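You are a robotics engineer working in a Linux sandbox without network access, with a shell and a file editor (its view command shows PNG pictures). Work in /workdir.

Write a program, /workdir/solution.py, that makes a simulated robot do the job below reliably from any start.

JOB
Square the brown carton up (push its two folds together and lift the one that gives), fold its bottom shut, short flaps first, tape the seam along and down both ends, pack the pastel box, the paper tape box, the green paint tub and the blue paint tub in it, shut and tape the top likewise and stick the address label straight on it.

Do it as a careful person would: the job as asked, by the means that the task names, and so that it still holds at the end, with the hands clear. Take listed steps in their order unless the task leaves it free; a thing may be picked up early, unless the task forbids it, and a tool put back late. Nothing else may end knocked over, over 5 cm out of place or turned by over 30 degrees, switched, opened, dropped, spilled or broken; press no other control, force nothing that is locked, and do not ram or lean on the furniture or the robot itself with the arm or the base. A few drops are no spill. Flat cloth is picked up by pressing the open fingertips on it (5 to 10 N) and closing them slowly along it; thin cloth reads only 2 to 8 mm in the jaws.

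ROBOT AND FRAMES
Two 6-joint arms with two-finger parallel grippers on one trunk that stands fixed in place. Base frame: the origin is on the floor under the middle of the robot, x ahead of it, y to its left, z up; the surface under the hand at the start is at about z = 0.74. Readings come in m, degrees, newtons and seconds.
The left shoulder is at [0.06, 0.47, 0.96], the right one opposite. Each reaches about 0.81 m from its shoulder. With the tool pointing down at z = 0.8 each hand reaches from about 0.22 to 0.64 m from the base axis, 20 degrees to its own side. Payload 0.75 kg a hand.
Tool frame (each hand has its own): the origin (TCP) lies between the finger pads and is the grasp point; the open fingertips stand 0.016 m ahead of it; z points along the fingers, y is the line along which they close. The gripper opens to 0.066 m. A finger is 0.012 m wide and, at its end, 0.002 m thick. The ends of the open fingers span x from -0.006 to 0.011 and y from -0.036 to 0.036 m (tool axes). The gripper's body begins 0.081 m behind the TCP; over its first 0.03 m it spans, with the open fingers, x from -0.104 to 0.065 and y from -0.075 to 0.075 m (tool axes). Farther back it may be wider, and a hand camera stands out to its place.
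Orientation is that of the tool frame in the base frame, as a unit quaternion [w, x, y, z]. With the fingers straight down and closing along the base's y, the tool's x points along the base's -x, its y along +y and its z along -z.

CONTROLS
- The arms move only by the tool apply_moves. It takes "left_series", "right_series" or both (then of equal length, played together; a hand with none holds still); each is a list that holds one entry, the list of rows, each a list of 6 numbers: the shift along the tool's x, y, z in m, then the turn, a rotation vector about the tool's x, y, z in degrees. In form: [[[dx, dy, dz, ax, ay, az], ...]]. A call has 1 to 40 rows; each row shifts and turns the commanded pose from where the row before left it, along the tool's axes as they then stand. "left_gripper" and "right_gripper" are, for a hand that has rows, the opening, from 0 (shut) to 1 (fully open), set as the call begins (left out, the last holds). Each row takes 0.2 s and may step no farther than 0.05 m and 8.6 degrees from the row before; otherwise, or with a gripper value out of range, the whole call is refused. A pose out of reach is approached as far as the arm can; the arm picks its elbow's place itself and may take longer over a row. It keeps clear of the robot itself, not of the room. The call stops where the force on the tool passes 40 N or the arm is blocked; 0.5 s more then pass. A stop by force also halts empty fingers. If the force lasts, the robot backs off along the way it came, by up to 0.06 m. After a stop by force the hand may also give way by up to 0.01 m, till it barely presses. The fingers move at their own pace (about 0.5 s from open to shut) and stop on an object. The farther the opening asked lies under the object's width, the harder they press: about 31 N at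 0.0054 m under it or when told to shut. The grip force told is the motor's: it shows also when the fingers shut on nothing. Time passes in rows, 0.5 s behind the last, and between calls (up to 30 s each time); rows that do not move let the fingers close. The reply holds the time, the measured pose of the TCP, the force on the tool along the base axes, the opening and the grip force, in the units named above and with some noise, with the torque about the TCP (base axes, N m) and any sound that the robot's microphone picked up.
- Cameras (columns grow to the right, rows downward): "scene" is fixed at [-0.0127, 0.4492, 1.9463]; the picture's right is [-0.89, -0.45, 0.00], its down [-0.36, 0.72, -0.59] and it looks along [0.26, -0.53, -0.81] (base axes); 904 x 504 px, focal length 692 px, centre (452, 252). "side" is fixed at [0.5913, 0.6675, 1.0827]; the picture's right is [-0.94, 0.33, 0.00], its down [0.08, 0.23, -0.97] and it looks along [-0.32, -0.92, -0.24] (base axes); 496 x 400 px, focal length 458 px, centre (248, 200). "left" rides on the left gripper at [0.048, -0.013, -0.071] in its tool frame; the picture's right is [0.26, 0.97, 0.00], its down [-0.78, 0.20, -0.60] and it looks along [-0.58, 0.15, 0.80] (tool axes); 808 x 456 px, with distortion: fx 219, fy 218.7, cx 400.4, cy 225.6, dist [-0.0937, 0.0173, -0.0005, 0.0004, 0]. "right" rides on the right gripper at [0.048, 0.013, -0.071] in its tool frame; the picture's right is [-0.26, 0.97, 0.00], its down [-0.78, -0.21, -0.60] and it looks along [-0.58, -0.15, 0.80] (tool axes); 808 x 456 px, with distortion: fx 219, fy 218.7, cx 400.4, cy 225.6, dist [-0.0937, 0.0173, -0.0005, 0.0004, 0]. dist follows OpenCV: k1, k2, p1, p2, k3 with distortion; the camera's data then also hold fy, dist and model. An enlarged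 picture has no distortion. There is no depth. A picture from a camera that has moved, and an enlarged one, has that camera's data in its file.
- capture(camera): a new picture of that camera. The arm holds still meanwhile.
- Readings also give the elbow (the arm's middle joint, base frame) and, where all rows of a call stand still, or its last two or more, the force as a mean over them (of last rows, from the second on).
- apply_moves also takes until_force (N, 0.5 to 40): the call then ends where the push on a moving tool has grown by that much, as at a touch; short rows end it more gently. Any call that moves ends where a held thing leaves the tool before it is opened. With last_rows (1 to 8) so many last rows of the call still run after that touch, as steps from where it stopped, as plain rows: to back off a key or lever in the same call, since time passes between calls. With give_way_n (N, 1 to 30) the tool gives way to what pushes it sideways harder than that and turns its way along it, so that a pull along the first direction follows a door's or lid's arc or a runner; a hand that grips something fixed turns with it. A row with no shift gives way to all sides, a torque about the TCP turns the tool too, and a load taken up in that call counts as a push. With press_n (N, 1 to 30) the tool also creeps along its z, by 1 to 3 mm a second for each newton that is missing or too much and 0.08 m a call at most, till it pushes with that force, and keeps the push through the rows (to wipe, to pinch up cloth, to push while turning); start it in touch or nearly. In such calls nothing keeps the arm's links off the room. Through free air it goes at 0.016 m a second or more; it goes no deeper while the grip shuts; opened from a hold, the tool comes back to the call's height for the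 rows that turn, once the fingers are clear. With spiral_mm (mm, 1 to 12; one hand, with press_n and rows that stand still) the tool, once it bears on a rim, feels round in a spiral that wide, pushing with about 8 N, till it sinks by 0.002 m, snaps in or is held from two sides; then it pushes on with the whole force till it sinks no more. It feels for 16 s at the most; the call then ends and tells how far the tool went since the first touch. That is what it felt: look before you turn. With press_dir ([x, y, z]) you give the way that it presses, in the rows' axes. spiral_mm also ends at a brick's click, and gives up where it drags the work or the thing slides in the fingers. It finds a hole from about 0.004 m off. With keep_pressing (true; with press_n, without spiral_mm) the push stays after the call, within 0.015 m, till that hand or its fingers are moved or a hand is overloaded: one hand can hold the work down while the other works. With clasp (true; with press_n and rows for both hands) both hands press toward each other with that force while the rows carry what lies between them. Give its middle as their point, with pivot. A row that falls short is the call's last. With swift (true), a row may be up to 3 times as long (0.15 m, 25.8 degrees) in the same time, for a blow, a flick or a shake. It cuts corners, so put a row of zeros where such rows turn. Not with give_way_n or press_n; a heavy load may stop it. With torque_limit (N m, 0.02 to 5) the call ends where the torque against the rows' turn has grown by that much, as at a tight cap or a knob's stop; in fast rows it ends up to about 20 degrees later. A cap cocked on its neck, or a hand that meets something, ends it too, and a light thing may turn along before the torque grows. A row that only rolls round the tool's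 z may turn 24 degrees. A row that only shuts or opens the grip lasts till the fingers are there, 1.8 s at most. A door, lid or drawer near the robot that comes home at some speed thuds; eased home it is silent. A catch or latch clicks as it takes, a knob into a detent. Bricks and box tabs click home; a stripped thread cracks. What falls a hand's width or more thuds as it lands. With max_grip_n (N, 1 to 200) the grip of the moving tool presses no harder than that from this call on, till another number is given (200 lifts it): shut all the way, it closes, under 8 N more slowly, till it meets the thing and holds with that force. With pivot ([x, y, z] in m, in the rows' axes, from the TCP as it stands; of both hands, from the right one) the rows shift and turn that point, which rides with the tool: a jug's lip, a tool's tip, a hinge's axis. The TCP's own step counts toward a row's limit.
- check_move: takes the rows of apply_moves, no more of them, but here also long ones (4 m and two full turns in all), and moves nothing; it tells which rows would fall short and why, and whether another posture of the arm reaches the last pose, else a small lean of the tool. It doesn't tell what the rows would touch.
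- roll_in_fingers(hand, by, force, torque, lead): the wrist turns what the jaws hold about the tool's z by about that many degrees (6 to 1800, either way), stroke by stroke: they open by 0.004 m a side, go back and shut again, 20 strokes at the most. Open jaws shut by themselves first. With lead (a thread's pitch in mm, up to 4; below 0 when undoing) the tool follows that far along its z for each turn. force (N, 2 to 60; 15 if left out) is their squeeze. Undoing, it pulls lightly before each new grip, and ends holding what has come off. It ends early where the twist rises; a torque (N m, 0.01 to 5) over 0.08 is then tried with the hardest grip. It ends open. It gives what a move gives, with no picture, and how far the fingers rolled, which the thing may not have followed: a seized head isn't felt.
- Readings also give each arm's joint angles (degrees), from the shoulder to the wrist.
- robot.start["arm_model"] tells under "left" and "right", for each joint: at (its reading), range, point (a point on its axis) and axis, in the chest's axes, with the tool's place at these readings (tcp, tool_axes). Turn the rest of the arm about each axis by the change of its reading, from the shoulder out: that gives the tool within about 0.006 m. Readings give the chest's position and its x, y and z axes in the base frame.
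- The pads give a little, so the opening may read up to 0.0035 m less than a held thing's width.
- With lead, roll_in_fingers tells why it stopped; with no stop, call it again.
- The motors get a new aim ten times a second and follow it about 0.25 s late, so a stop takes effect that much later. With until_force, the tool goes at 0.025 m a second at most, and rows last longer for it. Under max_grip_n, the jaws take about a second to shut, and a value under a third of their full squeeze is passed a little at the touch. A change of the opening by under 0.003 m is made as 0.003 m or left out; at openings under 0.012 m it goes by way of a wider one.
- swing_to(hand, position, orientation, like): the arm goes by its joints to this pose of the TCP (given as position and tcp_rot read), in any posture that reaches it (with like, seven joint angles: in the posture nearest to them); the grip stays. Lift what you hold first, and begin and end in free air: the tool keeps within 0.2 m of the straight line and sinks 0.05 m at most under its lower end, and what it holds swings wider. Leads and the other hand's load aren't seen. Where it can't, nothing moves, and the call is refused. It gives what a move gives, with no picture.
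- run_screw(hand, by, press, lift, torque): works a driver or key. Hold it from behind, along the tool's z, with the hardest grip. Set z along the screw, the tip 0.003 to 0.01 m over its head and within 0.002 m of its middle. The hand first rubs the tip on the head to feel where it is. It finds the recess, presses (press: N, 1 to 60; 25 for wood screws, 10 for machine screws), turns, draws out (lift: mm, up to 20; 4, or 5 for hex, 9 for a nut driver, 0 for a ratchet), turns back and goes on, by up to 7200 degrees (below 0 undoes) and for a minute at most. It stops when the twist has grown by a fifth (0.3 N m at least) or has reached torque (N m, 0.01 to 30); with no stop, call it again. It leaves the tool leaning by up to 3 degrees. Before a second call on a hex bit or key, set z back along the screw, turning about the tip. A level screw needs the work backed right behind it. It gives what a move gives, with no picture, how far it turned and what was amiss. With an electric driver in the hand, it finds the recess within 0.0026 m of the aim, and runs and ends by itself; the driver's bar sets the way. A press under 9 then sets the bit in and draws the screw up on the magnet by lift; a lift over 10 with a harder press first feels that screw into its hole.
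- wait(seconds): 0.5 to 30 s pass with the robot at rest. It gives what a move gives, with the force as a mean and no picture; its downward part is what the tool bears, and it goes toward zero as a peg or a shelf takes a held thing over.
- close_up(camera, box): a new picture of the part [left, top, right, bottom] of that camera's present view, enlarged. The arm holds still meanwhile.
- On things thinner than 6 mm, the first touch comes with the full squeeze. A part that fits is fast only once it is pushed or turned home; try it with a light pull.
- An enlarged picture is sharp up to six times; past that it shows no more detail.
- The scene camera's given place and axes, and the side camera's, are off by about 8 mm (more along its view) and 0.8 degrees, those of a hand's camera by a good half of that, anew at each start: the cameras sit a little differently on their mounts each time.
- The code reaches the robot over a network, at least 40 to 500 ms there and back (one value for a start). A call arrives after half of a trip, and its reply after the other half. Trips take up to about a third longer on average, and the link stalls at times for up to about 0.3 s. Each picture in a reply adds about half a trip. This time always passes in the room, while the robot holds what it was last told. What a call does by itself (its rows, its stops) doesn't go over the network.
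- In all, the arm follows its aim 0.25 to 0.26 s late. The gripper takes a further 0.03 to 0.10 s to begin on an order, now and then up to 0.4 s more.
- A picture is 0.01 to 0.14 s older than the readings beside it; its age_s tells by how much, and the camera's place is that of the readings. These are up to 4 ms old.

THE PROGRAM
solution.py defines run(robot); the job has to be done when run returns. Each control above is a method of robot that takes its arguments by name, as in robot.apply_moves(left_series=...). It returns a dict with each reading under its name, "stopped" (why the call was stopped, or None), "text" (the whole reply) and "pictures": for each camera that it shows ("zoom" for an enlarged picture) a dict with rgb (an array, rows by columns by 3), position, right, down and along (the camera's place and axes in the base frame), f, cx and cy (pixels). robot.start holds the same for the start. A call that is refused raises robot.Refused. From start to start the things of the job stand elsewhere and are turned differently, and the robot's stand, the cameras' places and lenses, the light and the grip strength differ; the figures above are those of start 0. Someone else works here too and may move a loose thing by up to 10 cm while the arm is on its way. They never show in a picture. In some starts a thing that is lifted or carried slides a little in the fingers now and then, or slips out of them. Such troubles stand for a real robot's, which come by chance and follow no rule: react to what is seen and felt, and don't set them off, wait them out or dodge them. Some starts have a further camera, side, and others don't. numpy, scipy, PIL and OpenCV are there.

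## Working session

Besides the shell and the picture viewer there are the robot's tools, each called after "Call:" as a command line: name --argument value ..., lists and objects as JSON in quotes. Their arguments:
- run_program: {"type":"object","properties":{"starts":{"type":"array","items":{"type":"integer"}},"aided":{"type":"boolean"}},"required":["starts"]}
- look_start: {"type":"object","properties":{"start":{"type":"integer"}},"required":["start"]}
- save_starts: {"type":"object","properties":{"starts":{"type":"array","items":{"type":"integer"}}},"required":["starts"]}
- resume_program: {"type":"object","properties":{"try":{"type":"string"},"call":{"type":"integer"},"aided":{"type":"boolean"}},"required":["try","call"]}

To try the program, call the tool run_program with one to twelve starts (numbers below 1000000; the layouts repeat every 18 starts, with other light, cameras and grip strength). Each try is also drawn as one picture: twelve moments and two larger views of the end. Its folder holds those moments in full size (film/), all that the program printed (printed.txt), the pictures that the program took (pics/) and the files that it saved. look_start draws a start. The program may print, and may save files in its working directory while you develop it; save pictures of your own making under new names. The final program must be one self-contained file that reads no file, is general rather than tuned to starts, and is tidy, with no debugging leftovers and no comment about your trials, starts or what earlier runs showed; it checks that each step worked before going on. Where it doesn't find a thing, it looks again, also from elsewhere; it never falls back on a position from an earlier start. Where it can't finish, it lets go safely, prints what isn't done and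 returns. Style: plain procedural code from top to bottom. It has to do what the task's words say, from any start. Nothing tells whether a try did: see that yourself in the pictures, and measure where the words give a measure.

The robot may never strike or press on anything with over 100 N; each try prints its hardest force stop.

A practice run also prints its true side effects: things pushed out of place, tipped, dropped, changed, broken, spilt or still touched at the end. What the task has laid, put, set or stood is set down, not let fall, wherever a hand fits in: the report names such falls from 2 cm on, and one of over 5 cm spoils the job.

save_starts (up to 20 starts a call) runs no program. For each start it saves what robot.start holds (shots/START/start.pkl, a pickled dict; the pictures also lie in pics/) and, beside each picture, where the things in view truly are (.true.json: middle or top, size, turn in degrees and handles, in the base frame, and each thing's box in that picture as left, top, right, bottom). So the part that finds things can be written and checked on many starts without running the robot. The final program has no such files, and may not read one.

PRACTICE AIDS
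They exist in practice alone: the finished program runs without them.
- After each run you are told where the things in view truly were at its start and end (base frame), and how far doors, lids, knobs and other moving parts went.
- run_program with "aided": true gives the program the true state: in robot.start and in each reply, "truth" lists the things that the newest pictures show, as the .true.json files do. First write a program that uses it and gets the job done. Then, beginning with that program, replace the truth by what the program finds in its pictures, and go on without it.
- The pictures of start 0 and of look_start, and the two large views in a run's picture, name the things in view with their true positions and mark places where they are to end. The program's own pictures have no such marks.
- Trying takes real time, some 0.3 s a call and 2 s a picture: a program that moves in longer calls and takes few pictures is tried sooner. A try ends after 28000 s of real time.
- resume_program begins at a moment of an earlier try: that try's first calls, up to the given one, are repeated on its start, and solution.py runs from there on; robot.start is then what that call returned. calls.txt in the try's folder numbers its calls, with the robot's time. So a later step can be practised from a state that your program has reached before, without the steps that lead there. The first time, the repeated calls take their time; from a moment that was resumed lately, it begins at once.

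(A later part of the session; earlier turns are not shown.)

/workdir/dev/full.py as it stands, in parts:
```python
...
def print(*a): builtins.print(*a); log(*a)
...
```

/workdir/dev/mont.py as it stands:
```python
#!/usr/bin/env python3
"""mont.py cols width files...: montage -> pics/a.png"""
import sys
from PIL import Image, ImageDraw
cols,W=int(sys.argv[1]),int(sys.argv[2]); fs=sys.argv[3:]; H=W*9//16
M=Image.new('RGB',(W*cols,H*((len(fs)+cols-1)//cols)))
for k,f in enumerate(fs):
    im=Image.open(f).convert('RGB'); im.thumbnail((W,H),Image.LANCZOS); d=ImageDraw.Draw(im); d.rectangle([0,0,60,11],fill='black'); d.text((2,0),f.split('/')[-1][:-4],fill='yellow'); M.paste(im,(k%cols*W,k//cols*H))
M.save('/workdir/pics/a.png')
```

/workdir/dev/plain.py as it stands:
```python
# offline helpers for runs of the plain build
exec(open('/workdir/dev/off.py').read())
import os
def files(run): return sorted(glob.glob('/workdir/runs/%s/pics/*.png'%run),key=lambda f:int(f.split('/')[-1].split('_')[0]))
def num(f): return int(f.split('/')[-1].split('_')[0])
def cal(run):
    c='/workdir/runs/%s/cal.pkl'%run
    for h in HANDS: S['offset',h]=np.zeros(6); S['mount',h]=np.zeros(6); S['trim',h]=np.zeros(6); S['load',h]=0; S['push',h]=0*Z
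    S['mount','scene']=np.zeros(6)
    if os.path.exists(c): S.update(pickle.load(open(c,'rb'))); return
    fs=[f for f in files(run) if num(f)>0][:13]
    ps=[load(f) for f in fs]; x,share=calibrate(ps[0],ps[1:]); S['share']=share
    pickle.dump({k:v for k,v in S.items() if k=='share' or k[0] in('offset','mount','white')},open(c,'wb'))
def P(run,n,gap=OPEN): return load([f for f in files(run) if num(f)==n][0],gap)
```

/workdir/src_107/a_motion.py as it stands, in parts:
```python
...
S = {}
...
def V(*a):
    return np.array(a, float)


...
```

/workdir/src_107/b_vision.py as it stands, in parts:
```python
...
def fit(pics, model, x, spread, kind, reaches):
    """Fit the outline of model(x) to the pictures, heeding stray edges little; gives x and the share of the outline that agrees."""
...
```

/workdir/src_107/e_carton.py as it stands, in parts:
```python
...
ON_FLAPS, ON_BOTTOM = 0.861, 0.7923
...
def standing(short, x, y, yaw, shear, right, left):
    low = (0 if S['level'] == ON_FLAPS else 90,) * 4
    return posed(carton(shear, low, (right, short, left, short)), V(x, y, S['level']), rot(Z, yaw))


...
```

View /workdir/runs/107_start175/film.png

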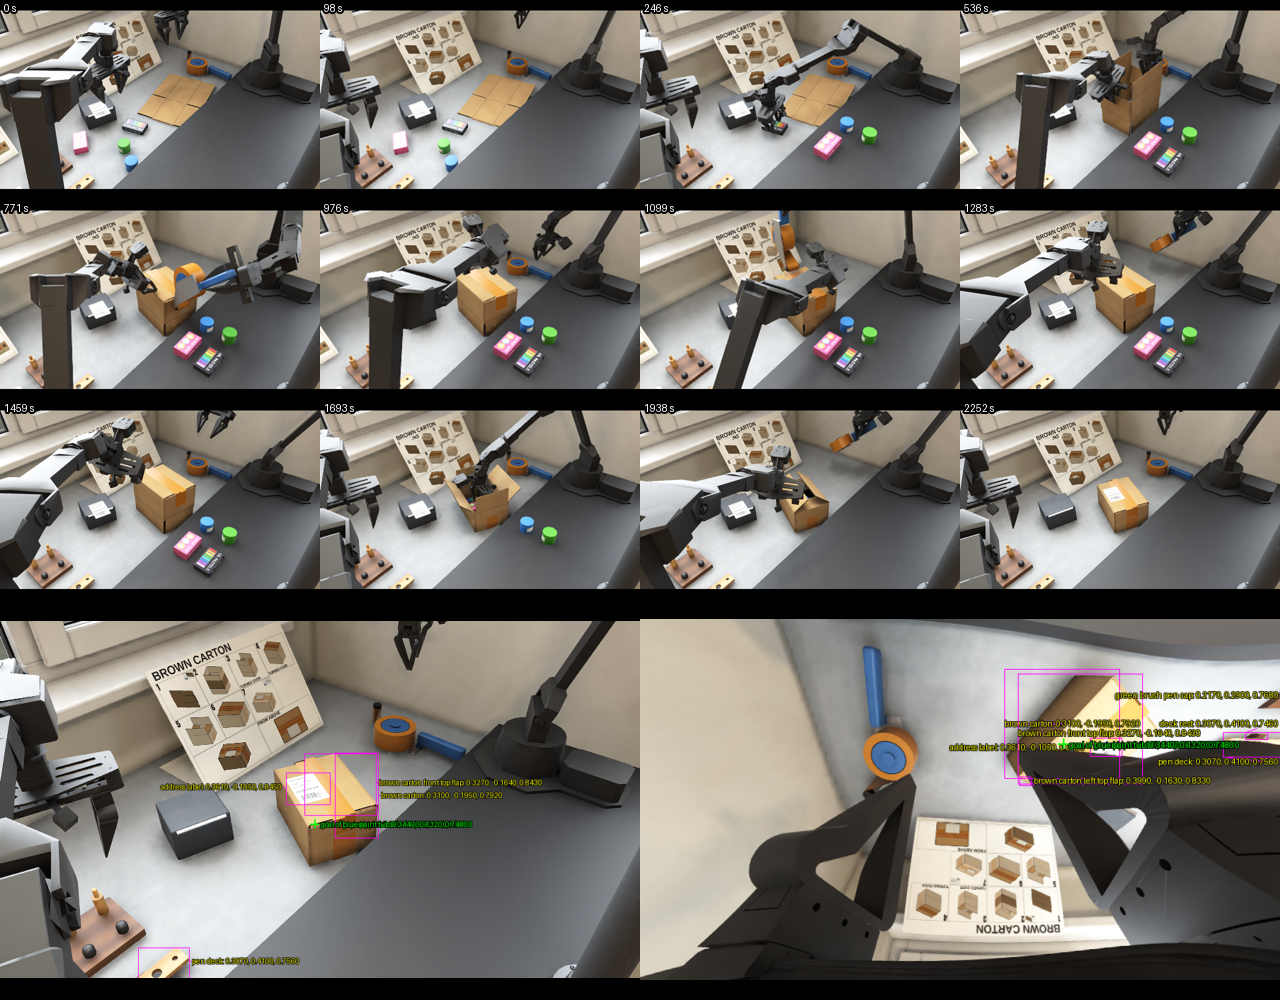

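```bash
cd /workdir; cat src/e_carton.py; cat dev/off.py
```

```text
# ------------------------------------------------------ the standing carton

ON_FLAPS, ON_BOTTOM = 0.861, 0.7923
LID = 0.0523
LOW = V(0.010, 0, 0.016)
# Where the carton is worked on (x, y, yaw), bottom up and top up.
WORK = {ON_FLAPS: V(0.31, -0.12, -15), ON_BOTTOM: V(0.342, -0.13, -27)}


def frame():
    """The standing carton's middle, its yaw, and its axes along and across the seam."""
    x, y, yaw = S['seen', 'carton']
    return (V(x, y, S['level']), yaw) + axes(yaw)


def standing(short, x, y, yaw, shear, right, left):
    low = (0 if S['level'] == ON_FLAPS else 90,) * 4
    return posed(carton(shear, low, (right, short, left, short)), V(x, y, S['level']), rot(Z, yaw))


def see_carton(short, long, hands=HANDS):
    """Look at the standing carton, whose upper flaps should be at these angles. Gives the long flaps' true angles."""
    for attempt in range(4):
        pics = look_round(frame()[0], attempt, hands)
        at, guesses = S['seen', 'carton'], [(short, long)]
        if attempt:
            at = match(pics, 'carton', S['level'], at[:2] - 0.13, at[:2] + 0.13, at[2] + np.arange(-30, 31, 10), 0.006)[1]
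            guesses += [(0, min(long, 0)), (95, min(long, 0)), (95, 52)]
        fits = [fit(pics, lambda x: standing(a, *x), [*at, 90, b, b], [0.02, 0.02, 10, 5, 12, 12], 'tan', (30, 18, 10, 5, 3))
                for a, b in guesses]
        x, share = max(fits, key=lambda found: found[1])
        if share > 0.52 - 0.04 * attempt:
            S['seen', 'carton'] = x[:3]
            return x[4:]
    return None


def find_carton(short, long, hands=HANDS):
    found = see_carton(short, long, hands)
    if found is None:
        raise Failed('the carton was not made out')
    return found


def clasp(pose, start, end, lift):
    """Squeeze the carton between the open hands, lift it, turn it and set it down: pose(hand, point, share done, gap)."""
    inward = lambda h, done: pose(h, start, done, 0)[0] - pose(h, start, done, 1)[0]
    for h in HANDS:
        swing(h, pose(h, start + 0.13 * Z, 0, 0.04), grip=OPEN)
    move({h: [pose(h, start, 0, gap) for gap in (0.035, 0.022)] for h in HANDS})
    settle(*HANDS)
    gap = 0.003
    move(both(pose, start, 0, gap), step=0.004)
    for force in (4, 6, 8):
        for h in HANDS:
            S['push', h] = force * inward(h, 0.5)
        move(both(pose, start, 0, gap), hold=1)
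        gap -= np.mean([lag(h) @ inward(h, 0) for h in HANDS])
    first, last = V(*start[:2], lift), V(*end[:2], lift)
    S['taken'] = both(goal)
    move(both(pose, first, 0, gap), step=0.006)
    move({h: [pose(h, first + (last - first) * t, t, gap) for t in np.linspace(0, 1, 19)] for h in HANDS}, turn=5.1)
    move(both(pose, end + 0.025 * Z, 1, gap), step=0.012)
    move(both(pose, end - 0.001 * Z, 1, gap), step=0.004)
    S['push', 'left'], S['push', 'right'], S['taken'] = 0 * Z, 0 * Z, {}
    move({h: [pose(h, end + up * Z, 1, gap) for up, gap in ((0, 0.02), (0.04, 0.045), (0.17, 0.045))] for h in HANDS}, step=0.015)


def stand_up():
    """Turn the lying carton onto its top flaps, by its short walls."""
    def pose(h, point, done, gap):
        R = rot(u, -90 * done) @ aim(yaw + 90 - 90 * SIDE[h], 90, -90 * SIDE[h])
        return put(point - SIDE[h] * (0.1036 + gap) * u, R)

    for attempt in range(3):
        c, yaw, shear = S['tube']
        u, v = axes(yaw)
        last = V(0.315, -0.14, ON_FLAPS + 0.012)
        clasp(pose, c + 0.09 * Z + 0.09 / np.tan(np.radians(shear)) * u - 0.012 * v, last, 0.92)
        S['level'], S['seen', 'carton'], S['long'] = ON_FLAPS, V(*(last - 0.0164 * v)[:2], yaw), 0
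        if see_carton(0, 0) is not None:
            return
        S['tube'] = find_lying([80, 50])
    raise Failed('the carton did not stand')


def fold_short():
    """Push the short flaps in, and pinch each to its wall for a while, so that it springs back no farther than level."""
    c, yaw, u, v = frame()

    def pose(h, inside, up):
        R = aim(yaw + 90 - 90 * SIDE[h], 17, -90 * SIDE[h])
        inner = TIP + OPEN / 2 * Y * np.sign(R[2, 1])
        return put(c - SIDE[h] * (0.1018 - inside) * u + (0.047 + up) * Z, R, inner)

    spiral = (-15, 0.055), (0, 0.055), (25, 0.052), (50, 0.046), (75, 0.041)
    arc = [(r * cs(angle)[1] - 0.002 * cs(angle)[0], r * cs(angle)[0]) for angle, r in spiral]
    for h in HANDS:
        swing(h, pose(h, -0.03, 0.1), grip=OPEN)
    move(both(pose, *arc[0]))
    settle(*HANDS)
    move({h: [pose(h, *at) for at in arc + [(0.04, 0), (0.0375, -0.021)]] for h in HANDS}, step=0.007)
    S['push', 'left'] = S['push', 'right'] = -4 * Z
    for gap in (0.04, 0.026, 0.018, 0.0125):
        set_jaws(gap, max_grip_n=200)
    wait(20)
    S['push', 'left'] = S['push', 'right'] = 0 * Z
    set_jaws(OPEN)
    move({h: [pose(h, 0.04, 0.03), pose(h, 0.02, 0.11)] for h in HANDS}, step=0.012)


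def bring_carton(short, long):
    """Draw the carton by a long flap to where both arms can work on it."""
    target = WORK[S['level']]
    for attempt in range(3):
        if np.linalg.norm((S['seen', 'carton'] - target) / V(0.012, 0.015, 5)) < 1:
            return
        pinch = lambda x, y, yaw: (V(x, y, S['level'] + 0.09) - 0.072 * axes(yaw)[1], aim(yaw, 0, 180))
        here = S['seen', 'carton']
        p, R = pinch(*here)
        swing('right', (p + 0.07 * Z, R), grip=0.045)
        settle('right')
        go('right', (p, R), step=0.015)
        go('right', grip=0, hold=2)
        go('right', *[pinch(*(here + (target - here) * t)) for t in np.linspace(0, 1, 9)], step=0.01, turn=3)
        go('right', grip=0.04, hold=1)
        shift('right', 0.08 * Z)
        S['seen', 'carton'] = target
        find_carton(short, long)


def fold_long(start):
    """Push both long flaps shut at once and let the creases set. False if they met the short flaps."""
    c, yaw, u, v = frame()

    def pose(h, angle, out=0.0, up=0.0):
        (co, si), r = cs(angle), 0.055 - 0.012 * np.clip(angle / 90, 0, 1)
        point = c + SIDE[h] * (0.0718 - r * si + 0.002 * co + out) * v + (0.0505 + r * co + 0.002 * si + up) * Z
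        return put(point, aim(yaw - 90 * SIDE[h], 56), LOW)

    start = 1.25 * start - 18
    for h in HANDS:
        swing(h, pose(h, start, 0.025, 0.1), grip=OPEN)
    move(both(pose, start, 0.025))
    settle(*HANDS)
    move({h: [pose(h, angle) for angle in np.linspace(start, 30, 8)] for h in HANDS}, step=0.008)
    free = (lag('left') - lag('right')) @ v < 0.015
    if free:
        move({h: [pose(h, angle) for angle in (45, 60, 75, 90)] for h in HANDS}, step=0.008)
        S['push', 'left'] = S['push', 'right'] = -8 * Z
        move(both(pose, 90))
        wait(20)
        S['push', 'left'] = S['push', 'right'] = 0 * Z
    away = [(90, 0.01, 0.05), (90, 0.06, 0.12)] if free else [(start, 0.025), (start, 0.025, 0.1)]
    move({h: [pose(h, *at) for at in away] for h in HANDS}, step=0.012)
    return free


def fold_shut():
    """Fold the upper flaps, the short ones first. The long ones spring half open again."""
    long = S['long']
    for attempt in range(3):
        fold_short()
        find_carton(95, long)
        if S['level'] == ON_FLAPS:
            bring_carton(95, long)
        free = fold_long(long)
        long = find_carton(95, 52 if free else long)
        if long.min() > 35:
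            return
        long = long.min()
    raise Failed('the flaps did not fold')


def flip():
    """Turn the carton end over end, by its long walls. The hands are staggered, to clear the stand and the label."""
    def pose(h, point, done, gap):
        way = yaw * (1 - done)
        u, v = axes(way)
        R = rot(v, 25 - 180 * done) @ aim(way - 90 * SIDE[h], 82 + 20 * done, 180)
        return put(point + SIDE[h] * ((0.0736 + gap) * v - 0.012 * rot(v, -180 * done) @ u), R)

    end = V(0.312, -0.125, ON_BOTTOM)
    for attempt in range(3):
        S['level'] = ON_FLAPS
        find_carton(95, 90)
        c, yaw, _, _ = frame()
        clasp(pose, c - 0.017 * Z, end + 0.017 * Z, 0.945)
        S['level'], S['seen', 'carton'] = ON_BOTTOM, V(*end[:2], 0)
        if see_carton(0, 0) is not None:
            return
    raise Failed('the carton did not turn over')


def splay():
    """Bend the long top flaps outward, to make room for the hand, and draw the carton to its place by them."""
    def pose(h, at, angle, r=0.058, up=0.0):
        co, si = cs(angle)
        point = V(*at[:2], ON_BOTTOM + 0.0505 + r * co + up) + SIDE[h] * (0.0718 + r * si) * axes(at[2])[1]
        return point, aim(at[2] - 90 * SIDE[h], max(angle, 15), -90 * SIDE[h])

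    here, target = S['seen', 'carton'], WORK[ON_BOTTOM]
    for h in HANDS:
        swing(h, pose(h, here, 8, 0.058, 0.07), grip=0.05)
    settle(*HANDS)
    move(both(pose, here, 8), step=0.01)
    set_jaws(0, max_grip_n=200)
    move({h: [pose(h, here, angle) for angle in np.linspace(15, 82, 8)] for h in HANDS}, step=0.008)
    wait(20)
    move({h: [pose(h, here, angle) for angle in (70, 60, 48)] for h in HANDS}, step=0.01)
    move({h: [pose(h, here + (target - here) * t, 48) for t in np.linspace(0, 1, 7)] for h in HANDS}, step=0.01)
    set_jaws(0.03)
    move({h: [pose(h, target, 48, 0.1), pose(h, target, 48, 0.1, 0.07)] for h in HANDS}, step=0.015)
    S['seen', 'carton'] = target
    S['long'] = find_carton(0, -47).min()
exec(open('/workdir/dev/kin1.py').read())
import pickle,json,glob
from PIL import Image
def raw(f):
    d=json.load(open(f[:-4]+'.json')); d['rgb']=np.array(Image.open(f).convert('RGB')); return d
def load(f,gap=OPEN):
    d=raw(f); name=f[:-4].split('_')[-1]
    if name in HANDS:
        s=SIDE[name]; M=np.c_[V(0.26*s,0.97,0),V(-0.78,0.205*s,-0.6),V(-0.58,0.15*s,0.8)]; U,_,W=np.linalg.svd(M); M=U@W
        U,_,W=np.linalg.svd(np.c_[d['right'],d['down'],d['along']]@M.T); R=U@W
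        p=np.array(d['position'])-R@V(0.048,-0.013*s,-0.071); off=S['offset',name]; S['offset',name]=np.zeros(6)
        L=LIMITS.copy(); LIMITS[:,0]-=10; LIMITS[:,1]+=10; q=ik(name,p,R)
        LIMITS[:]=L; S['offset',name]=off; S['read',name]=q; S['gap',name]=gap
    return prepare(name,d)
def state(run,ck): S.update(pickle.load(open('/workdir/runs/%s/ck_%s.pkl'%(run,ck),'rb')))
_s=open('/workdir/dev/dbg.py').read(); exec(_s[_s.index('LAST=[]'):_s.index('def traced')])
```

```bash
cd /workdir; rm -f pics/a.png; d=runs/107_start175/pics; python3 dev/mont.py 3 640 $d/378_left.png $d/379_right.png $d/380_scene.png $d/388_left.png $d/389_right.png $d/390_scene.png $d/565_left.png $d/566_right.png $d/567_scene.png
```

```text
(no output)
```

View /workdir/pics/a.png

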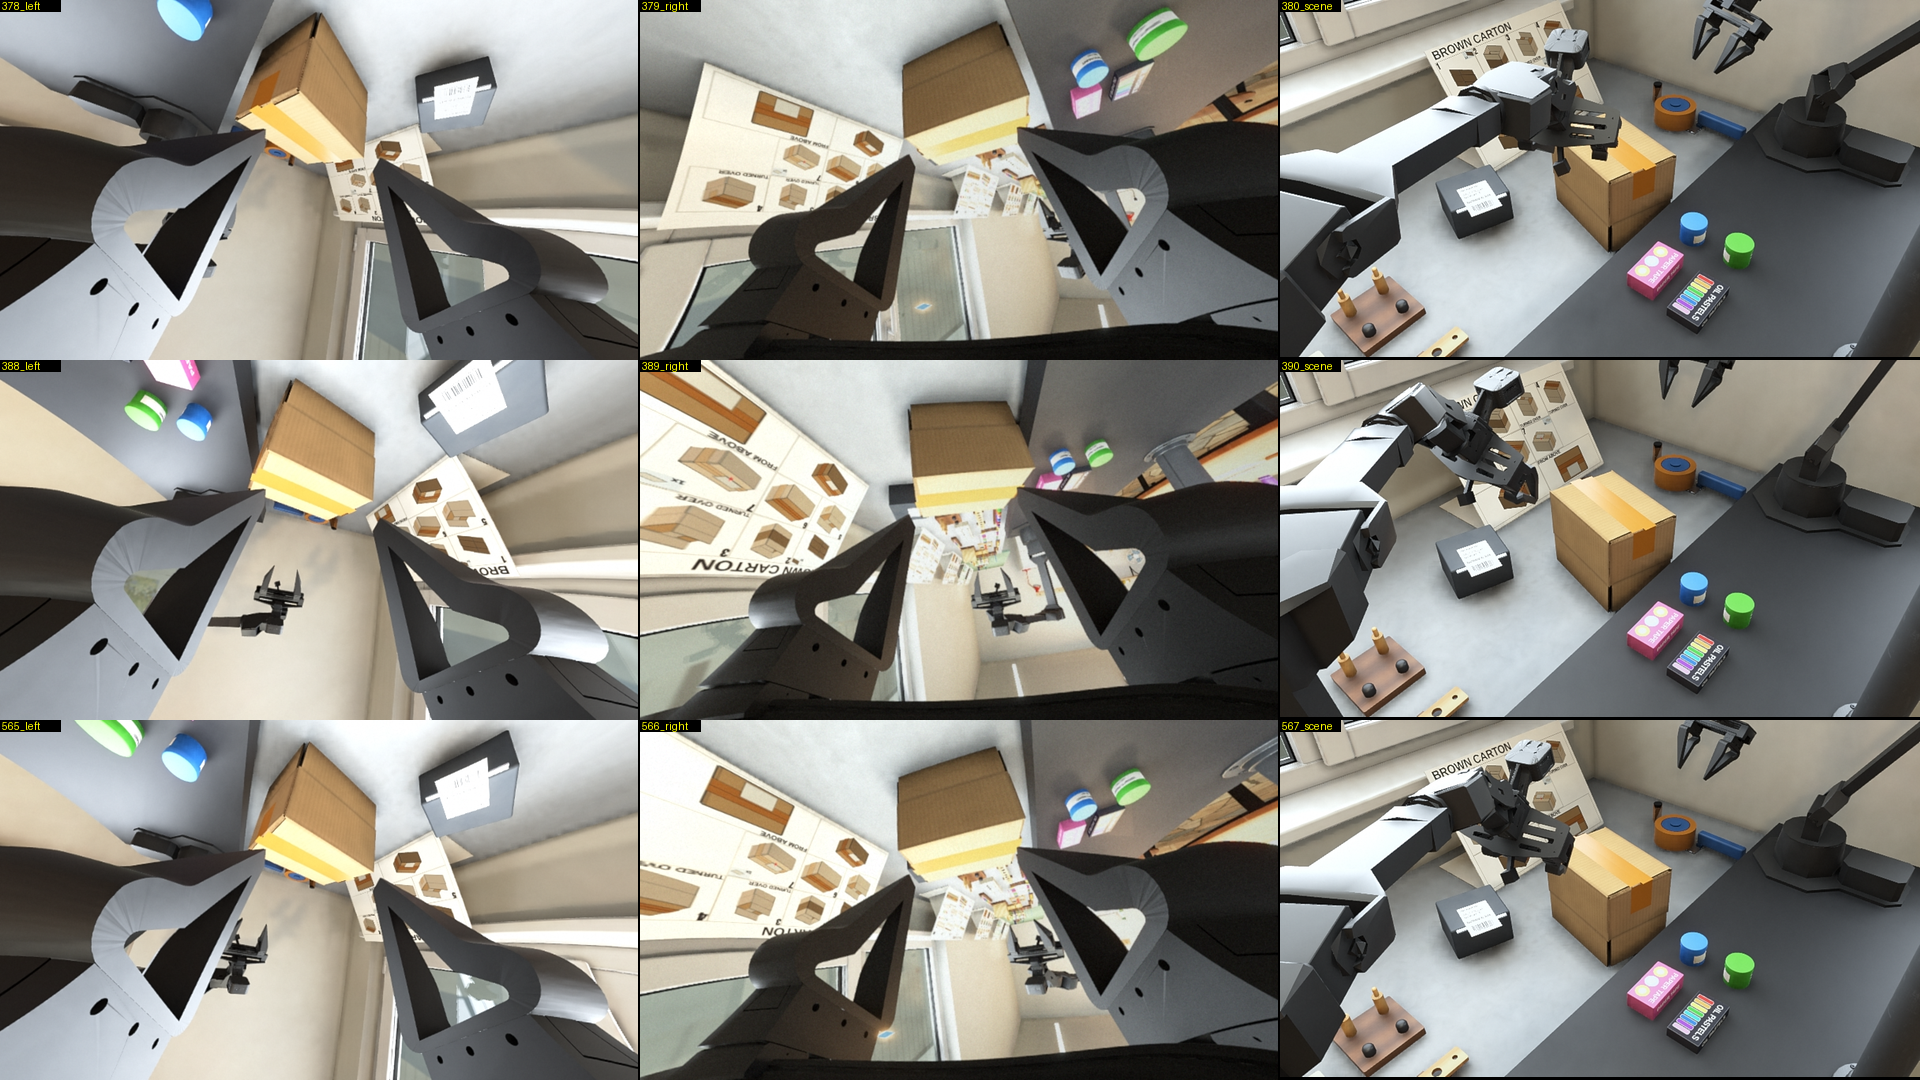

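```bash
cd /workdir; cat src/b_vision.py
```

```text
# ------------------------------------------------------------------ seeing

FINGER = [(0.017, (-0.007, 0.012), (-0.001, 0.004)), (-0.03, (-0.022, 0.016), (0, 0.028)), (-0.065, (-0.05, 0.01), (0, 0.04))]


def finger(side, gap):
    """Points along the edges of a finger, in tool axes."""
    rings = np.array([[V(x, side * (gap / 2 + y), z) for x in xs for y in ys] for z, xs, ys in FINGER])
    return np.linspace(rings[:-1], rings[1:], 6).reshape(-1, 3)


def prepare(name, raw):
    """A picture without its distortion, with the readings that place its camera."""
    rgb = raw['rgb']
    K = np.array([[raw['f'], 0, raw['cx']], [0, raw.get('fy', raw['f']), raw['cy']], [0, 0, 1]])
    if 'dist' in raw:
        plain = K + np.array([[0, 0, 44], [0, 0, 24], [0, 0, 0]])
        size = rgb.shape[1] + 88, rgb.shape[0] + 48
        maps = cv2.initUndistortRectifyMap(K, np.array(raw['dist'], float), None, plain, size, cv2.CV_32FC1)
        rgb, K = cv2.remap(rgb, *maps, cv2.INTER_CUBIC), plain
    pic = dict(name=name, rgb=cv2.GaussianBlur(rgb.astype(np.float32), (0, 0), 0.6), K=K, q=S.get(('read', name)),
               told=(np.array(raw['position']), np.c_[raw['right'], raw['down'], raw['along']]))
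    place(pic)
    free = np.uint8(rgb.max(2) > 0)
    if name in HANDS:
        p, R = fk(name, joints(name))
        for s in (-1, 1):
            paint(free, project(pic, finger(s, S['gap', name]) @ R.T + p), 0)
    pic['free'] = cv2.erode(free, np.ones((5, 5))).astype(np.float32)
    return pic


def place(pic):
    """Put the camera where the calibration says that it truly is."""
    name, (eye, M) = pic['name'], pic['told']
    mount = S.get(('mount', name), np.zeros(6))
    p, R, p1, R1 = 0, np.eye(3), 0, np.eye(3)
    if name in HANDS:
        (p, R), (p1, R1) = fk(name, pic['q']), fk(name, pic['q'] + S['offset', name])
    pic['eye'] = p1 + R1 @ (R.T @ (eye - p) + mount[3:] / 1000)
    pic['lens'] = pic['K'] @ (R1 @ turned(mount[:3]) @ R.T @ M).T
    return pic


def picture(name):
    return prepare(name, call('capture', camera=name)['pictures'][name])


def project(pic, points):
    w = (points - pic['eye']) @ pic['lens'].T
    return w[..., :2] / np.maximum(w[..., 2:], 0.005)


def paint(image, corners, value):
    cv2.fillConvexPoly(image, np.int32(cv2.convexHull(np.float32(np.clip(corners, -20000, 20000))) * 8), value, shift=3)


def sample(image, uv, order=1):
    return map_coordinates(image, [uv[..., 1], uv[..., 0]], order=order, cval=np.nan)


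def grid(low, high, z, cell):
    x, y = np.meshgrid(np.arange(low[0], high[0], cell), np.arange(low[1], high[1], cell))
    return np.dstack([x, y, np.full_like(x, z)])


def balance(pics):
    """Take the colour cast of a camera from the grey table, which is bluer than the carton in any light."""
    points = grid((0.25, -0.5), (0.6, 0.2), TABLE, 0.005)
    rgb = np.vstack([np.stack([sample(p['rgb'][..., k], project(p, points)).ravel() for k in range(3)], 1) for p in pics])
    rgb = rgb[(rgb.min(1) > 70) & (rgb.max(1) < 250)]
    tint = np.log(rgb / rgb.mean(1, keepdims=True))
    warmth = tint[:, 0] - tint[:, 2]
    middle = np.median(tint[warmth <= np.percentile(warmth, 40)], 0)
    for width in (0.12, 0.08):
        middle = np.median(tint[np.abs(tint - middle).max(1) < width], 0)
    S['white', pics[0]['name']] = np.exp(middle).astype(np.float32)


def paper(rgb):
    """How near each pixel comes to the whitest thing round it, with fine print left out."""
    white = cv2.morphologyEx(rgb.min(2), cv2.MORPH_CLOSE, np.ones((5, 5)))
    return 3 * white / (cv2.dilate(white, np.ones((81, 81))) + 1) - 2


def shade(pic, kind):
    """How much each pixel has of a colour, from 0 to 1."""
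    if kind not in pic:
        white = S['white', pic['name']]
        r, g, b = np.minimum(pic['rgb'] / white, 250 / white.max()).transpose(2, 0, 1)
        total = r + g + b + 40
        pic[kind] = np.clip({
            'tan': lambda: (r - b) / np.where(r < 249 / white.max(), 0.2 * total, 25),
            'green': lambda: (g - np.maximum(r, b)) / total / 0.15,
            'blue': lambda: (b - r - np.maximum(g - b, 0)) / total / 0.1,
            'pink': lambda: (np.minimum(r, b) - g - 6) / 14,
            'pale': lambda: 1.2 - (r - b) / total / 0.12,
            'paper': lambda: paper(pic['rgb']),
            'light': lambda: (total - 40) / 765,
            'bright': lambda: (total - 430) / 170,
            'bright green': lambda: np.minimum((total - 430) / 170, (np.minimum(g - b, 2 * (g - r) + 20) - 10) / 20),
            'bright blue': lambda: np.minimum((total - 430) / 170, (np.minimum(b - g, b - r) + 30) / 15),
        }[kind](), 0, 1)
    return pic[kind]


def solid(corner, a, b, c, step=0.01):
    """Points along the edges of a block, and the edges' directions."""
    points, ways = [], []
    for d, e, f in ((a, b, c), (b, c, a), (c, a, b)):
        size = np.linalg.norm(d)
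        n = int(size / step + 0.37)
        line = corner + np.outer(np.arange(n) + 0.5, d) / max(n, 1)
        points += [line, line + e, line + f, line + e + f]
        ways.append(np.tile(d / size, (4 * n, 1)))
    return np.vstack(points), np.vstack(ways), corner + np.array(list(np.ndindex(2, 2, 2))) @ np.array([a, b, c])


def drum(middle, radius, half):
    """The same for an upright cylinder."""
    ring = np.array([V(*cs(angle), 0) for angle in range(0, 360, 5)])
    rims = np.vstack([middle + radius * ring + z * Z for z in (-half, half)])
    sides = np.vstack([middle + radius * ring[::2] + z * Z for z in np.linspace(-half, half, 7)[1:-1]])
    return np.vstack([rims, sides]), np.vstack([np.cross(Z, ring)] * 2 + [np.tile(Z, (len(sides), 1))]), rims


def carton(shear, low=(0, 0, 0, 0), high=(0, 0, 0, 0)):
    """Walls and flaps about the carton's middle, x along the seam. The flaps go round from the long one at -y; 90 is shut."""
    e = V(*cs(shear), 0)
    folds = [-0.1 * X - 0.07 * e, 0.1 * X - 0.07 * e, 0.1 * X + 0.07 * e, -0.1 * X + 0.07 * e]
    parts = []
    for k in range(4):
        a, side = folds[k], folds[(k + 1) % 4] - folds[k]
        size = 0.14 if k % 2 else 0.2
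        out, half = np.cross(side / size, Z), 0.047 if k % 2 else 0.0505
        parts.append(solid(a - half * Z, side, 2 * half * Z, 0.0036 * out))
        for s, angles in ((-1, low), (1, high)):
            co, si = cs(angles[k])
            face = co * out + s * si * Z
            parts.append(solid(a + 0.0025 * side / size + s * half * Z + 0.0018 * (out - face), side * (1 - 0.005 / size),
                               0.0703 * (s * co * Z - si * out), 0.0036 * face))
    return parts


def posed(parts, p, R):
    return [(points @ R.T + p, ways @ R.T, corners @ R.T + p) for points, ways, corners in parts]


def edges(pic, parts, kind, reach):
    """Which points of a model make its outline, the picture's edge nearest to each, and the way across that edge."""
    points, ways = [np.vstack([part[k] for part in parts]) for k in (0, 1)]
    cover = np.zeros(pic['rgb'].shape[:2], np.uint8)
    for part in parts:
        paint(cover, project(pic, part[2]), 1)
    cover = cover.astype(np.float32)
    uv = project(pic, points)
    out = (project(pic, points + 0.001 * ways) - uv)[:, ::-1] * V(1, -1)
    out /= np.linalg.norm(out, axis=1, keepdims=True) + 1e-9
    out[sample(cover, uv + 2 * out) > sample(cover, uv - 2 * out)] *= -1
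    free = (sample(cover, uv + 1.5 * out) < 0.5) & (sample(cover, uv + 5 * out) < 0.5) & (sample(cover, uv - 2 * out) > 0.5)
    rays = points - pic['eye']
    over_stand = pic['eye'] + rays * (pic['eye'][2] - STAND) / np.maximum(-rays[:, 2:], 0.001)
    free &= (points[:, 2] > STAND) | (over_stand[:, 0] > STAND_EDGE)
    which = np.flatnonzero(free & (sample(pic['free'], uv) > 0.5) & (rays @ pic['lens'][2] > 0.02))
    uv, out = uv[which], out[which]
    steps = np.arange(-reach - 3, reach + 3.1, 0.5)
    line = uv[:, None] + steps[:, None] * out[:, None]
    colour, light = sample(shade(pic, kind), line), sample(shade(pic, 'light'), line)
    n = len(steps) - 12
    fall = np.nan_to_num(sum(colour[:, k:k + n] - colour[:, k + 7:k + 7 + n] for k in range(6)) / 6)
    fall *= (light[:, 12:] > 0.55 * light[:, :-12]) & (light[:, 12:] > 0.2)
    best = np.clip((fall * (1 - 0.3 * np.abs(steps[6:-6]) / reach)).argmax(1), 1, n - 2)
    a, b, c = [fall[np.arange(len(uv)), best + k] for k in (-1, 0, 1)]
    off = steps[best + 6] + 0.5 * np.clip((a - c) / (2 * (a - 2 * b + c) - 1e-9), -0.5, 0.5)
    found = b > 0.25
    hidden = (sample(pic['rgb'].min(2), uv - 3 * out) > 243) | (sample(shade(pic, 'light'), uv + 4 * out) < 0.2)
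    return which[found], (uv + off[:, None] * out)[found], out[found], np.sum(found | ~hidden)


def fit(pics, model, x, spread, kind, reaches):
    """Fit the outline of model(x) to the pictures, heeding stray edges little; gives x and the share of the outline that agrees."""
    first, spread = np.array(x, float), np.array(spread, float)

    def misses(z, seen, prior=True):
        parts = model(first + z * spread)
        points = np.vstack([part[0] for part in parts])
        return np.concatenate([((project(pic, points[which]) - at) * out).sum(1)
                               for pic, (which, at, out, _) in zip(pics, seen)] + [z] * prior)

    def loss(square):
        prior = np.arange(len(square)) >= len(square) - len(first)
        return np.where(prior, [square, 1 + 0 * square, 0 * square], [np.log1p(square), 1 / (1 + square), -1 / (1 + square) ** 2])

    z = np.zeros(len(first))
    for reach in reaches:
        parts = model(first + z * spread)
        seen = [edges(pic, parts, kind, reach) for pic in pics]
        z = least_squares(misses, z, args=(seen,), loss=loss, f_scale=max(0.7, reach / 5), max_nfev=8).x
    return first + z * spread, np.sum(np.abs(misses(z, seen, False)) < 1.5) / max(40, sum(s[3] for s in seen))


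def from_above(pics, kind, points):
    """A colour over a level grid, as the mean of the pictures that show each cell."""
    total, weight = 0, 0.3
    for pic in pics:
        uv = np.float32(project(pic, points))
        free = cv2.remap(pic['free'], uv, None, cv2.INTER_LINEAR)
        total = total + free * cv2.remap(shade(pic, kind), uv, None, cv2.INTER_LINEAR)
        weight = weight + free
    return total / weight


def match(pics, name, base, low, high, yaws, cell):
    """How well, where and how turned a thing's top fits best, when it stands at the height base."""
    pattern, size, height = TOPS[name][:3]
    patterns = [pattern] + ([GLARING[name]] if base == STAND and name in GLARING else [])
    points = grid(V(*low) - size, V(*high) + size, base + height, cell)
    n = int(size / cell)
    x, y = np.meshgrid(*[np.arange(-n, n + 1) * cell] * 2)
    maps = {kind: from_above(pics, kind, points) for pattern in patterns for kind, _, _ in pattern(x, y)}
    best = -1, None
    for pattern, yaw in product(patterns, yaws):
        co, si = cs(yaw)
        scores = []
        for kind, inside, beside in pattern(co * x + si * y, co * y - si * x):
            inside = np.clip(0.5 - inside / cell, 0, 1)
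            beside = np.clip(0.5 - beside / cell, 0, 1) * (1 - inside)
            scores.append(cv2.matchTemplate(maps[kind], np.float32(inside / inside.sum() - beside / beside.sum()), cv2.TM_CCORR))
        score = np.prod(np.maximum(scores, 0), 0) ** (1 / len(scores))
        score *= (points[n:-n, n:-n, 0] < STAND_EDGE - 0.01) | (base != STAND)
        i, j = np.unravel_index(score.argmax(), score.shape)
        if score[i, j] > best[0]:
            best = score[i, j], V(*points[i + n, j + n, :2], yaw)
    return best


def oblong(x, y, length, width):
    """The distance from an oblong's outline, below zero inside."""
    return np.maximum(np.abs(x) - length / 2, np.abs(y) - width / 2)


def patch(kind, distance, rim):
    """A shape that has more of a colour than the rim round it."""
    return kind, distance, distance - rim


def pastel_top(x, y):
    bars = lambda first, count: oblong(x + 0.038 - 0.0095 * (first + count / 2), y + 0.009, 0.0095 * count, 0.026)
    return [patch('tan', bars(0, 3), 0.008), patch('green', bars(3, 1), 0.008), patch('blue', bars(4, 3), 0.008)]


def gun_top(x, y):
    roll, handle = np.hypot(x - 0.037, y - 0.010), oblong(x + 0.088, y + 0.015, 0.13, 0.022)
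    return [patch('tan', np.abs(roll - 0.0455) - 0.0075, 0.01), patch('blue', roll - 0.037, 0.012), patch('blue', handle, 0.012)]


def fallen_gun_top(x, y):
    """The gun wrong side up: its side plate covers more than half of the roll."""
    roll, handle = np.hypot(x - 0.037, y + 0.010), oblong(x + 0.088, y - 0.015, 0.13, 0.022)
    ring = np.abs(roll - 0.0455) - 0.0075
    return [('tan', np.maximum(ring, y + 0.024), ring - 0.008), ('blue', np.maximum(roll - 0.037, y + 0.024), roll - 0.045),
            patch('blue', handle, 0.012)]


def gun_edge_top(x, y):
    """The gun standing on the rim of its roll."""
    return [patch('tan', oblong(x - 0.02, y, 0.12, 0.044), 0.015), patch('blue', oblong(x + 0.1, y, 0.07, 0.026), 0.02)]


def label_top(x, y):
    """The label on its dark feeder, with the strip of backing that shows to either side."""
    sides = [('paper', oblong(x - s * 0.018, y - 0.016, 0.024, 0.058), oblong(x - s * 0.041, y - 0.03, 0.022, 0.086)) for s in (-1, 1)]
    return sides + [('paper', oblong(x, y - 0.033, 0.06, 0.024), oblong(x, y - 0.062, 0.06, 0.034)),
                    ('paper', oblong(abs(x) - 0.038, y + 0.018, 0.016, 0.01), oblong(abs(x) - 0.038, y + 0.003, 0.016, 0.02))]


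def tape_box_top(x, y, kind='pink'):
    d = oblong(x, y, 0.085, 0.048)
    return [(kind, np.maximum(d, -d - 0.005), np.maximum(-d, d - 0.007))]


# For each thing: the pattern of its top, that pattern's radius and height, the yaws to try and the least good score.
TOPS = {
    'flat carton': (lambda x, y: [patch('tan', oblong(x - 0.07, y, 0.34, 0.24), 0.04)], 0.33, 0.008, range(-180, 0, 5), 0.4),
    'carton': (lambda x, y: [patch('tan', oblong(x, y, 0.24, 0.18), 0.08)], 0.21, 0.0, range(-110, 30, 10), 0.2),
    'pastel box': (pastel_top, 0.056, 0.02, range(0, 360, 10), 0.16),
    'paper tape box': (tape_box_top, 0.06, 0.03, range(0, 180, 8), 0.25),
    'green paint tub': (lambda x, y: [patch('green', np.hypot(x, y) - 0.022, 0.008)], 0.032, 0.041, [0], 0.35),
    'blue paint tub': (lambda x, y: [patch('blue', np.hypot(x, y) - 0.022, 0.008)], 0.032, 0.041, [0], 0.35),
    'tape gun': (gun_top, 0.17, 0.05, range(-180, 180, 5), 0.3),
    'fallen gun': (fallen_gun_top, 0.17, 0.05, range(-180, 180, 5), 0.3),
    'gun on edge': (gun_edge_top, 0.16, 0.08, range(-180, 180, 8), 0.25),
    'address label': (label_top, 0.095, 0.075, range(-150, -29, 6), 0.42),
    'label outline': (lambda x, y: [patch('paper', oblong(x, y, 0.06, 0.09), 0.008)], 0.065, 0.075, range(-150, -29, 6), 0.45),
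    'stuck label': (lambda x, y: [patch('pale', oblong(x, y, 0.09, 0.06), 0.006)], 0.065, 0.0, range(0, 180, 6), 0.25),
}
# On the dark stand the cameras may overexpose a top, so that little is left of its colour.
GLARING = {
    'paper tape box': lambda x, y: tape_box_top(x, y, 'bright'),
    'green paint tub': lambda x, y: [patch('bright green', np.hypot(x, y) - 0.022, 0.008)],
    'blue paint tub': lambda x, y: [patch('bright blue', np.hypot(x, y) - 0.022, 0.008)],
}


def spot(pics, name, base=TABLE, span=0.12):
    """Look for a thing round its last known place, and bring that up to date. Gives how well it is seen, or zero."""
    yaws, least = TOPS[name][3:]
    near = S['seen', name][:2]
    at = match(pics, name, base, near - span, near + span, yaws, 0.003)[1]
    score, at = match(pics, name, base, at[:2] - 0.008, at[:2] + 0.008, at[2] + np.arange(-8, 9) if len(yaws) > 1 else yaws, 0.001)
    if score > least:
        S['seen', name] = at
    return score * (score > least)


def lying(x, y, yaw, shear, parts=None):
    """The carton lying on a long wall whose middle is at x, y."""
    u, v = axes(yaw)
    co, si = cs(shear)
    return posed(parts or carton(shear), V(x, y, TABLE + 0.0036) + 0.07 * (co * u + si * Z), np.c_[u, Z, -v])


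def spot_flat(pics, yaws):
    return match(pics, 'flat carton', TABLE, (0.15, -0.45), (0.6, 0.05), yaws, 0.006)[1]


def slits(pics, at):
    """How clearly the dark slits between the upper flaps show, if the flat carton lies this way round."""
    points = grid((0.032, 0.06), (0.049, 0.115), 0.012, 0.002)
    points = np.vstack([points, points * V(1, -1, 1)]) @ rot(Z, at[2]).T + V(*at[:2], TABLE)
    return np.ptp(from_above(pics, 'light', points).mean(0))


def calibrate_scene(pic, parts):
    """Find the scene camera's mount from its view of a thing whose place is known."""
    def model(x):
        S['mount', 'scene'] = x
        place(pic)
        return parts

    tilts = [V(a, b, 0, 0, 0, 0) for a, b in product((0, -1, 1), repeat=2)]
    fits = [fit([pic], model, tilt, [0.8] * 3 + [10] * 3, 'tan', (14, 8, 4, 3)) for tilt in tilts]
    model(max(fits, key=lambda found: found[1] - 0.03 * np.linalg.norm(found[0][:2]))[0])


def calibrate(scene, pics):
    """Find the joints' offsets and the cameras' mounts from many views of the flat carton, and its place too."""
    for name in HANDS:
        balance([pic for pic in pics if pic['name'] == name])
    balance([scene])
    flat = carton(2)

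    def model(x):
        S['offset', 'left'], S['mount', 'left'], S['offset', 'right'], S['mount', 'right'] = x[3:].reshape(4, 6)
        for pic in pics:
            place(pic)
        return lying(*x[:3], 2, flat)

    spread = [0.05, 0.05, 10] + ([3] * 6 + [0.4] * 3 + [5] * 3) * 2
    start = spot_flat([scene] + pics, TOPS['flat carton'][3])
    for _ in range(2):
        x, share = fit(pics, model, np.r_[start, np.zeros(24)], spread, 'tan', (40, 30, 20, 12, 7, 4, 3))
        calibrate_scene(scene, model(x))
        start = V(*(x[:2] + 0.14 * axes(x[2])[0][:2]), x[2] + 180)
        if slits([scene] + pics, x) > slits([scene] + pics, start):
            break
    return x[:3], share
```

```bash
cd /workdir; cat > dev/t50.py <<'E'
exec(open('/workdir/dev/plain.py').read())
run='107_start175'; cal(run)
print({k:np.round(v,3) for k,v in S.items() if k=='share' or k[0] in('white','offset')})
S['level']=ON_FLAPS; S['seen','carton']=V(0.31,-0.12,-15)
for ns in [(378,379,380),(383,384,385),(388,389,390),(448,449,450),(453,454,455),(458,459,460),(463,464,465),(560,561,562),(565,566,567),(644,645,646),(649,650,651),(657,658,659)]:
    pics=[P(run,n) for n in ns]
    out=[]
    for a,b in [(95,90),(0,0),(95,0),(95,52)]:
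        x,share=fit(pics,lambda x: standing(a,*x),[*S['seen','carton'],90,b,b],[0.02,0.02,10,5,12,12],'tan',(30,18,10,5,3))
        out.append('%d/%d: %s %.2f'%(a,b,np.round(x*[1000,1000,1,1,1,1]).astype(int),share))
    print(ns,' | '.join(out))
E
python3 dev/t50.py; cat dev/kin1.py | head -20; grep -n "def show\|def over\|def draw" dev/*.py | head
```

```text
{('offset', 'left'): array([ 0.687, -0.162,  0.488, -2.229, -0.807,  3.219]), ('offset', 'right'): array([-0.816,  0.064, -0.264,  2.268,  0.432,  2.803]), ('white', 'left'): array([0.985, 1.005, 1.01 ], dtype=float32), ('white', 'right'): array([0.986, 1.012, 1.003], dtype=float32), ('white', 'scene'): array([0.97 , 1.01 , 1.021], dtype=float32), 'share': np.float64(0.978)}
(378, 379, 380) 95/90: [ 318 -117  -20   89   99   98] 0.46 | 0/0: [ 317 -122  -17   88   -4   54] 0.39 | 95/0: [ 317 -121  -17   88   -1  -11] 0.39 | 95/52: [ 318 -117  -20   89   90   72] 0.43
(383, 384, 385) 95/90: [ 317 -121  -17   88   96   88] 0.49 | 0/0: [ 317 -121  -17   88   51  -22] 0.40 | 95/0: [ 317 -122  -17   87   -4  -28] 0.44 | 95/52: [ 317 -121  -17   88   60   87] 0.47
(388, 389, 390) 95/90: [ 314 -119  -16   88   91   85] 0.44 | 0/0: [ 315 -121  -17   87  -72   50] 0.39 | 95/0: [ 316 -122  -18   87  -19   24] 0.43 | 95/52: [ 314 -119  -16   88   83   85] 0.43
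(448, 449, 450) 95/90: [ 317 -114  -21   90  100   89] 0.51 | 0/0: [ 316 -120  -17   88   -4   23] 0.38 | 95/0: [ 316 -120  -18   88   -4   -7] 0.36 | 95/52: [ 317 -114  -21   90   90   89] 0.51
(453, 454, 455) 95/90: [ 316 -117  -20   87   90   90] 0.39 | 0/0: [ 316 -120  -17   87   -3   17] 0.42 | 95/0: [ 316 -120  -17   88   -4   53] 0.44 | 95/52: [ 316 -116  -20   88   90   88] 0.40
(458, 459, 460) 95/90: [ 315 -118  -18   88   92   89] 0.41 | 0/0: [ 315 -120  -18   87   -4   21] 0.42 | 95/0: [ 315 -120  -18   87  -24   18] 0.41 | 95/52: [ 315 -119  -18   88   91   89] 0.41
(463, 464, 465) 95/90: [ 314 -118  -16   88  100   90] 0.45 | 0/0: [ 321 -122  -16   93   -5   40] 0.39 | 95/0: [ 314 -120  -17   88  -11   28] 0.44 | 95/52: [ 314 -118  -17   88   91   85] 0.46
(560, 561, 562) 95/90: [ 333 -124  -16   90  102   97] 0.49 | 0/0: [ 333 -128  -14   88    3   23] 0.40 | 95/0: [ 333 -128  -14   88  -28  -12] 0.38 | 95/52: [ 334 -124  -16   90   53   80] 0.48
(565, 566, 567) 95/90: [ 332 -125  -16   89   91   87] 0.50 | 0/0: [ 332 -128  -14   88    3   17] 0.39 | 95/0: [ 332 -128  -14   88    3   28] 0.41 | 95/52: [ 332 -125  -16   89   90   86] 0.50
(644, 645, 646) 95/90: [ 333 -123  -17   90  104   86] 0.49 | 0/0: [ 333 -127  -14   88   -1   21] 0.37 | 95/0: [ 333 -127  -14   88    3   -6] 0.38 | 95/52: [ 333 -123  -17   90   91   85] 0.47
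(649, 650, 651) 95/90: [ 333 -125  -16   90  100   87] 0.49 | 0/0: [ 332 -128  -14   88   -1   16] 0.39 | 95/0: [ 332 -128  -14   88   -1   17] 0.40 | 95/52: [ 333 -124  -16   90   91   75] 0.47
(657, 658, 659) 95/90: [ 333 -123  -16   90   91   92] 0.56 | 0/0: [ 333 -127  -14   88   -1   -8] 0.38 | 95/0: [ 333 -127  -14   88   -1   -9] 0.39 | 95/52: [ 333 -123  -16   90   91   88] 0.57
import glob
for _f in sorted(glob.glob('/workdir/src/*.py')): exec(compile(open(_f).read(),_f,'exec'))
for _h in HANDS: S['offset',_h],S['trim',_h],S['load',_h],S['mount',_h]=np.zeros(6),np.zeros(6),0.0,np.zeros(6)
for _h in HANDS: S['push',_h]=np.zeros(3)
np.set_printoptions(suppress=True,linewidth=200)
def ints(v): return 'None' if v is None else ','.join('%d'%round(x) for x in v)
dev/dbg.py:27:def show(tag='',hs=HANDS):
dev/dbg.py:74:def overlay(tag):
dev/fg.py:3:def show(run,f,at,gap=0.06):
dev/lib0.py:39:def show(tag='',hs=HANDS):
```

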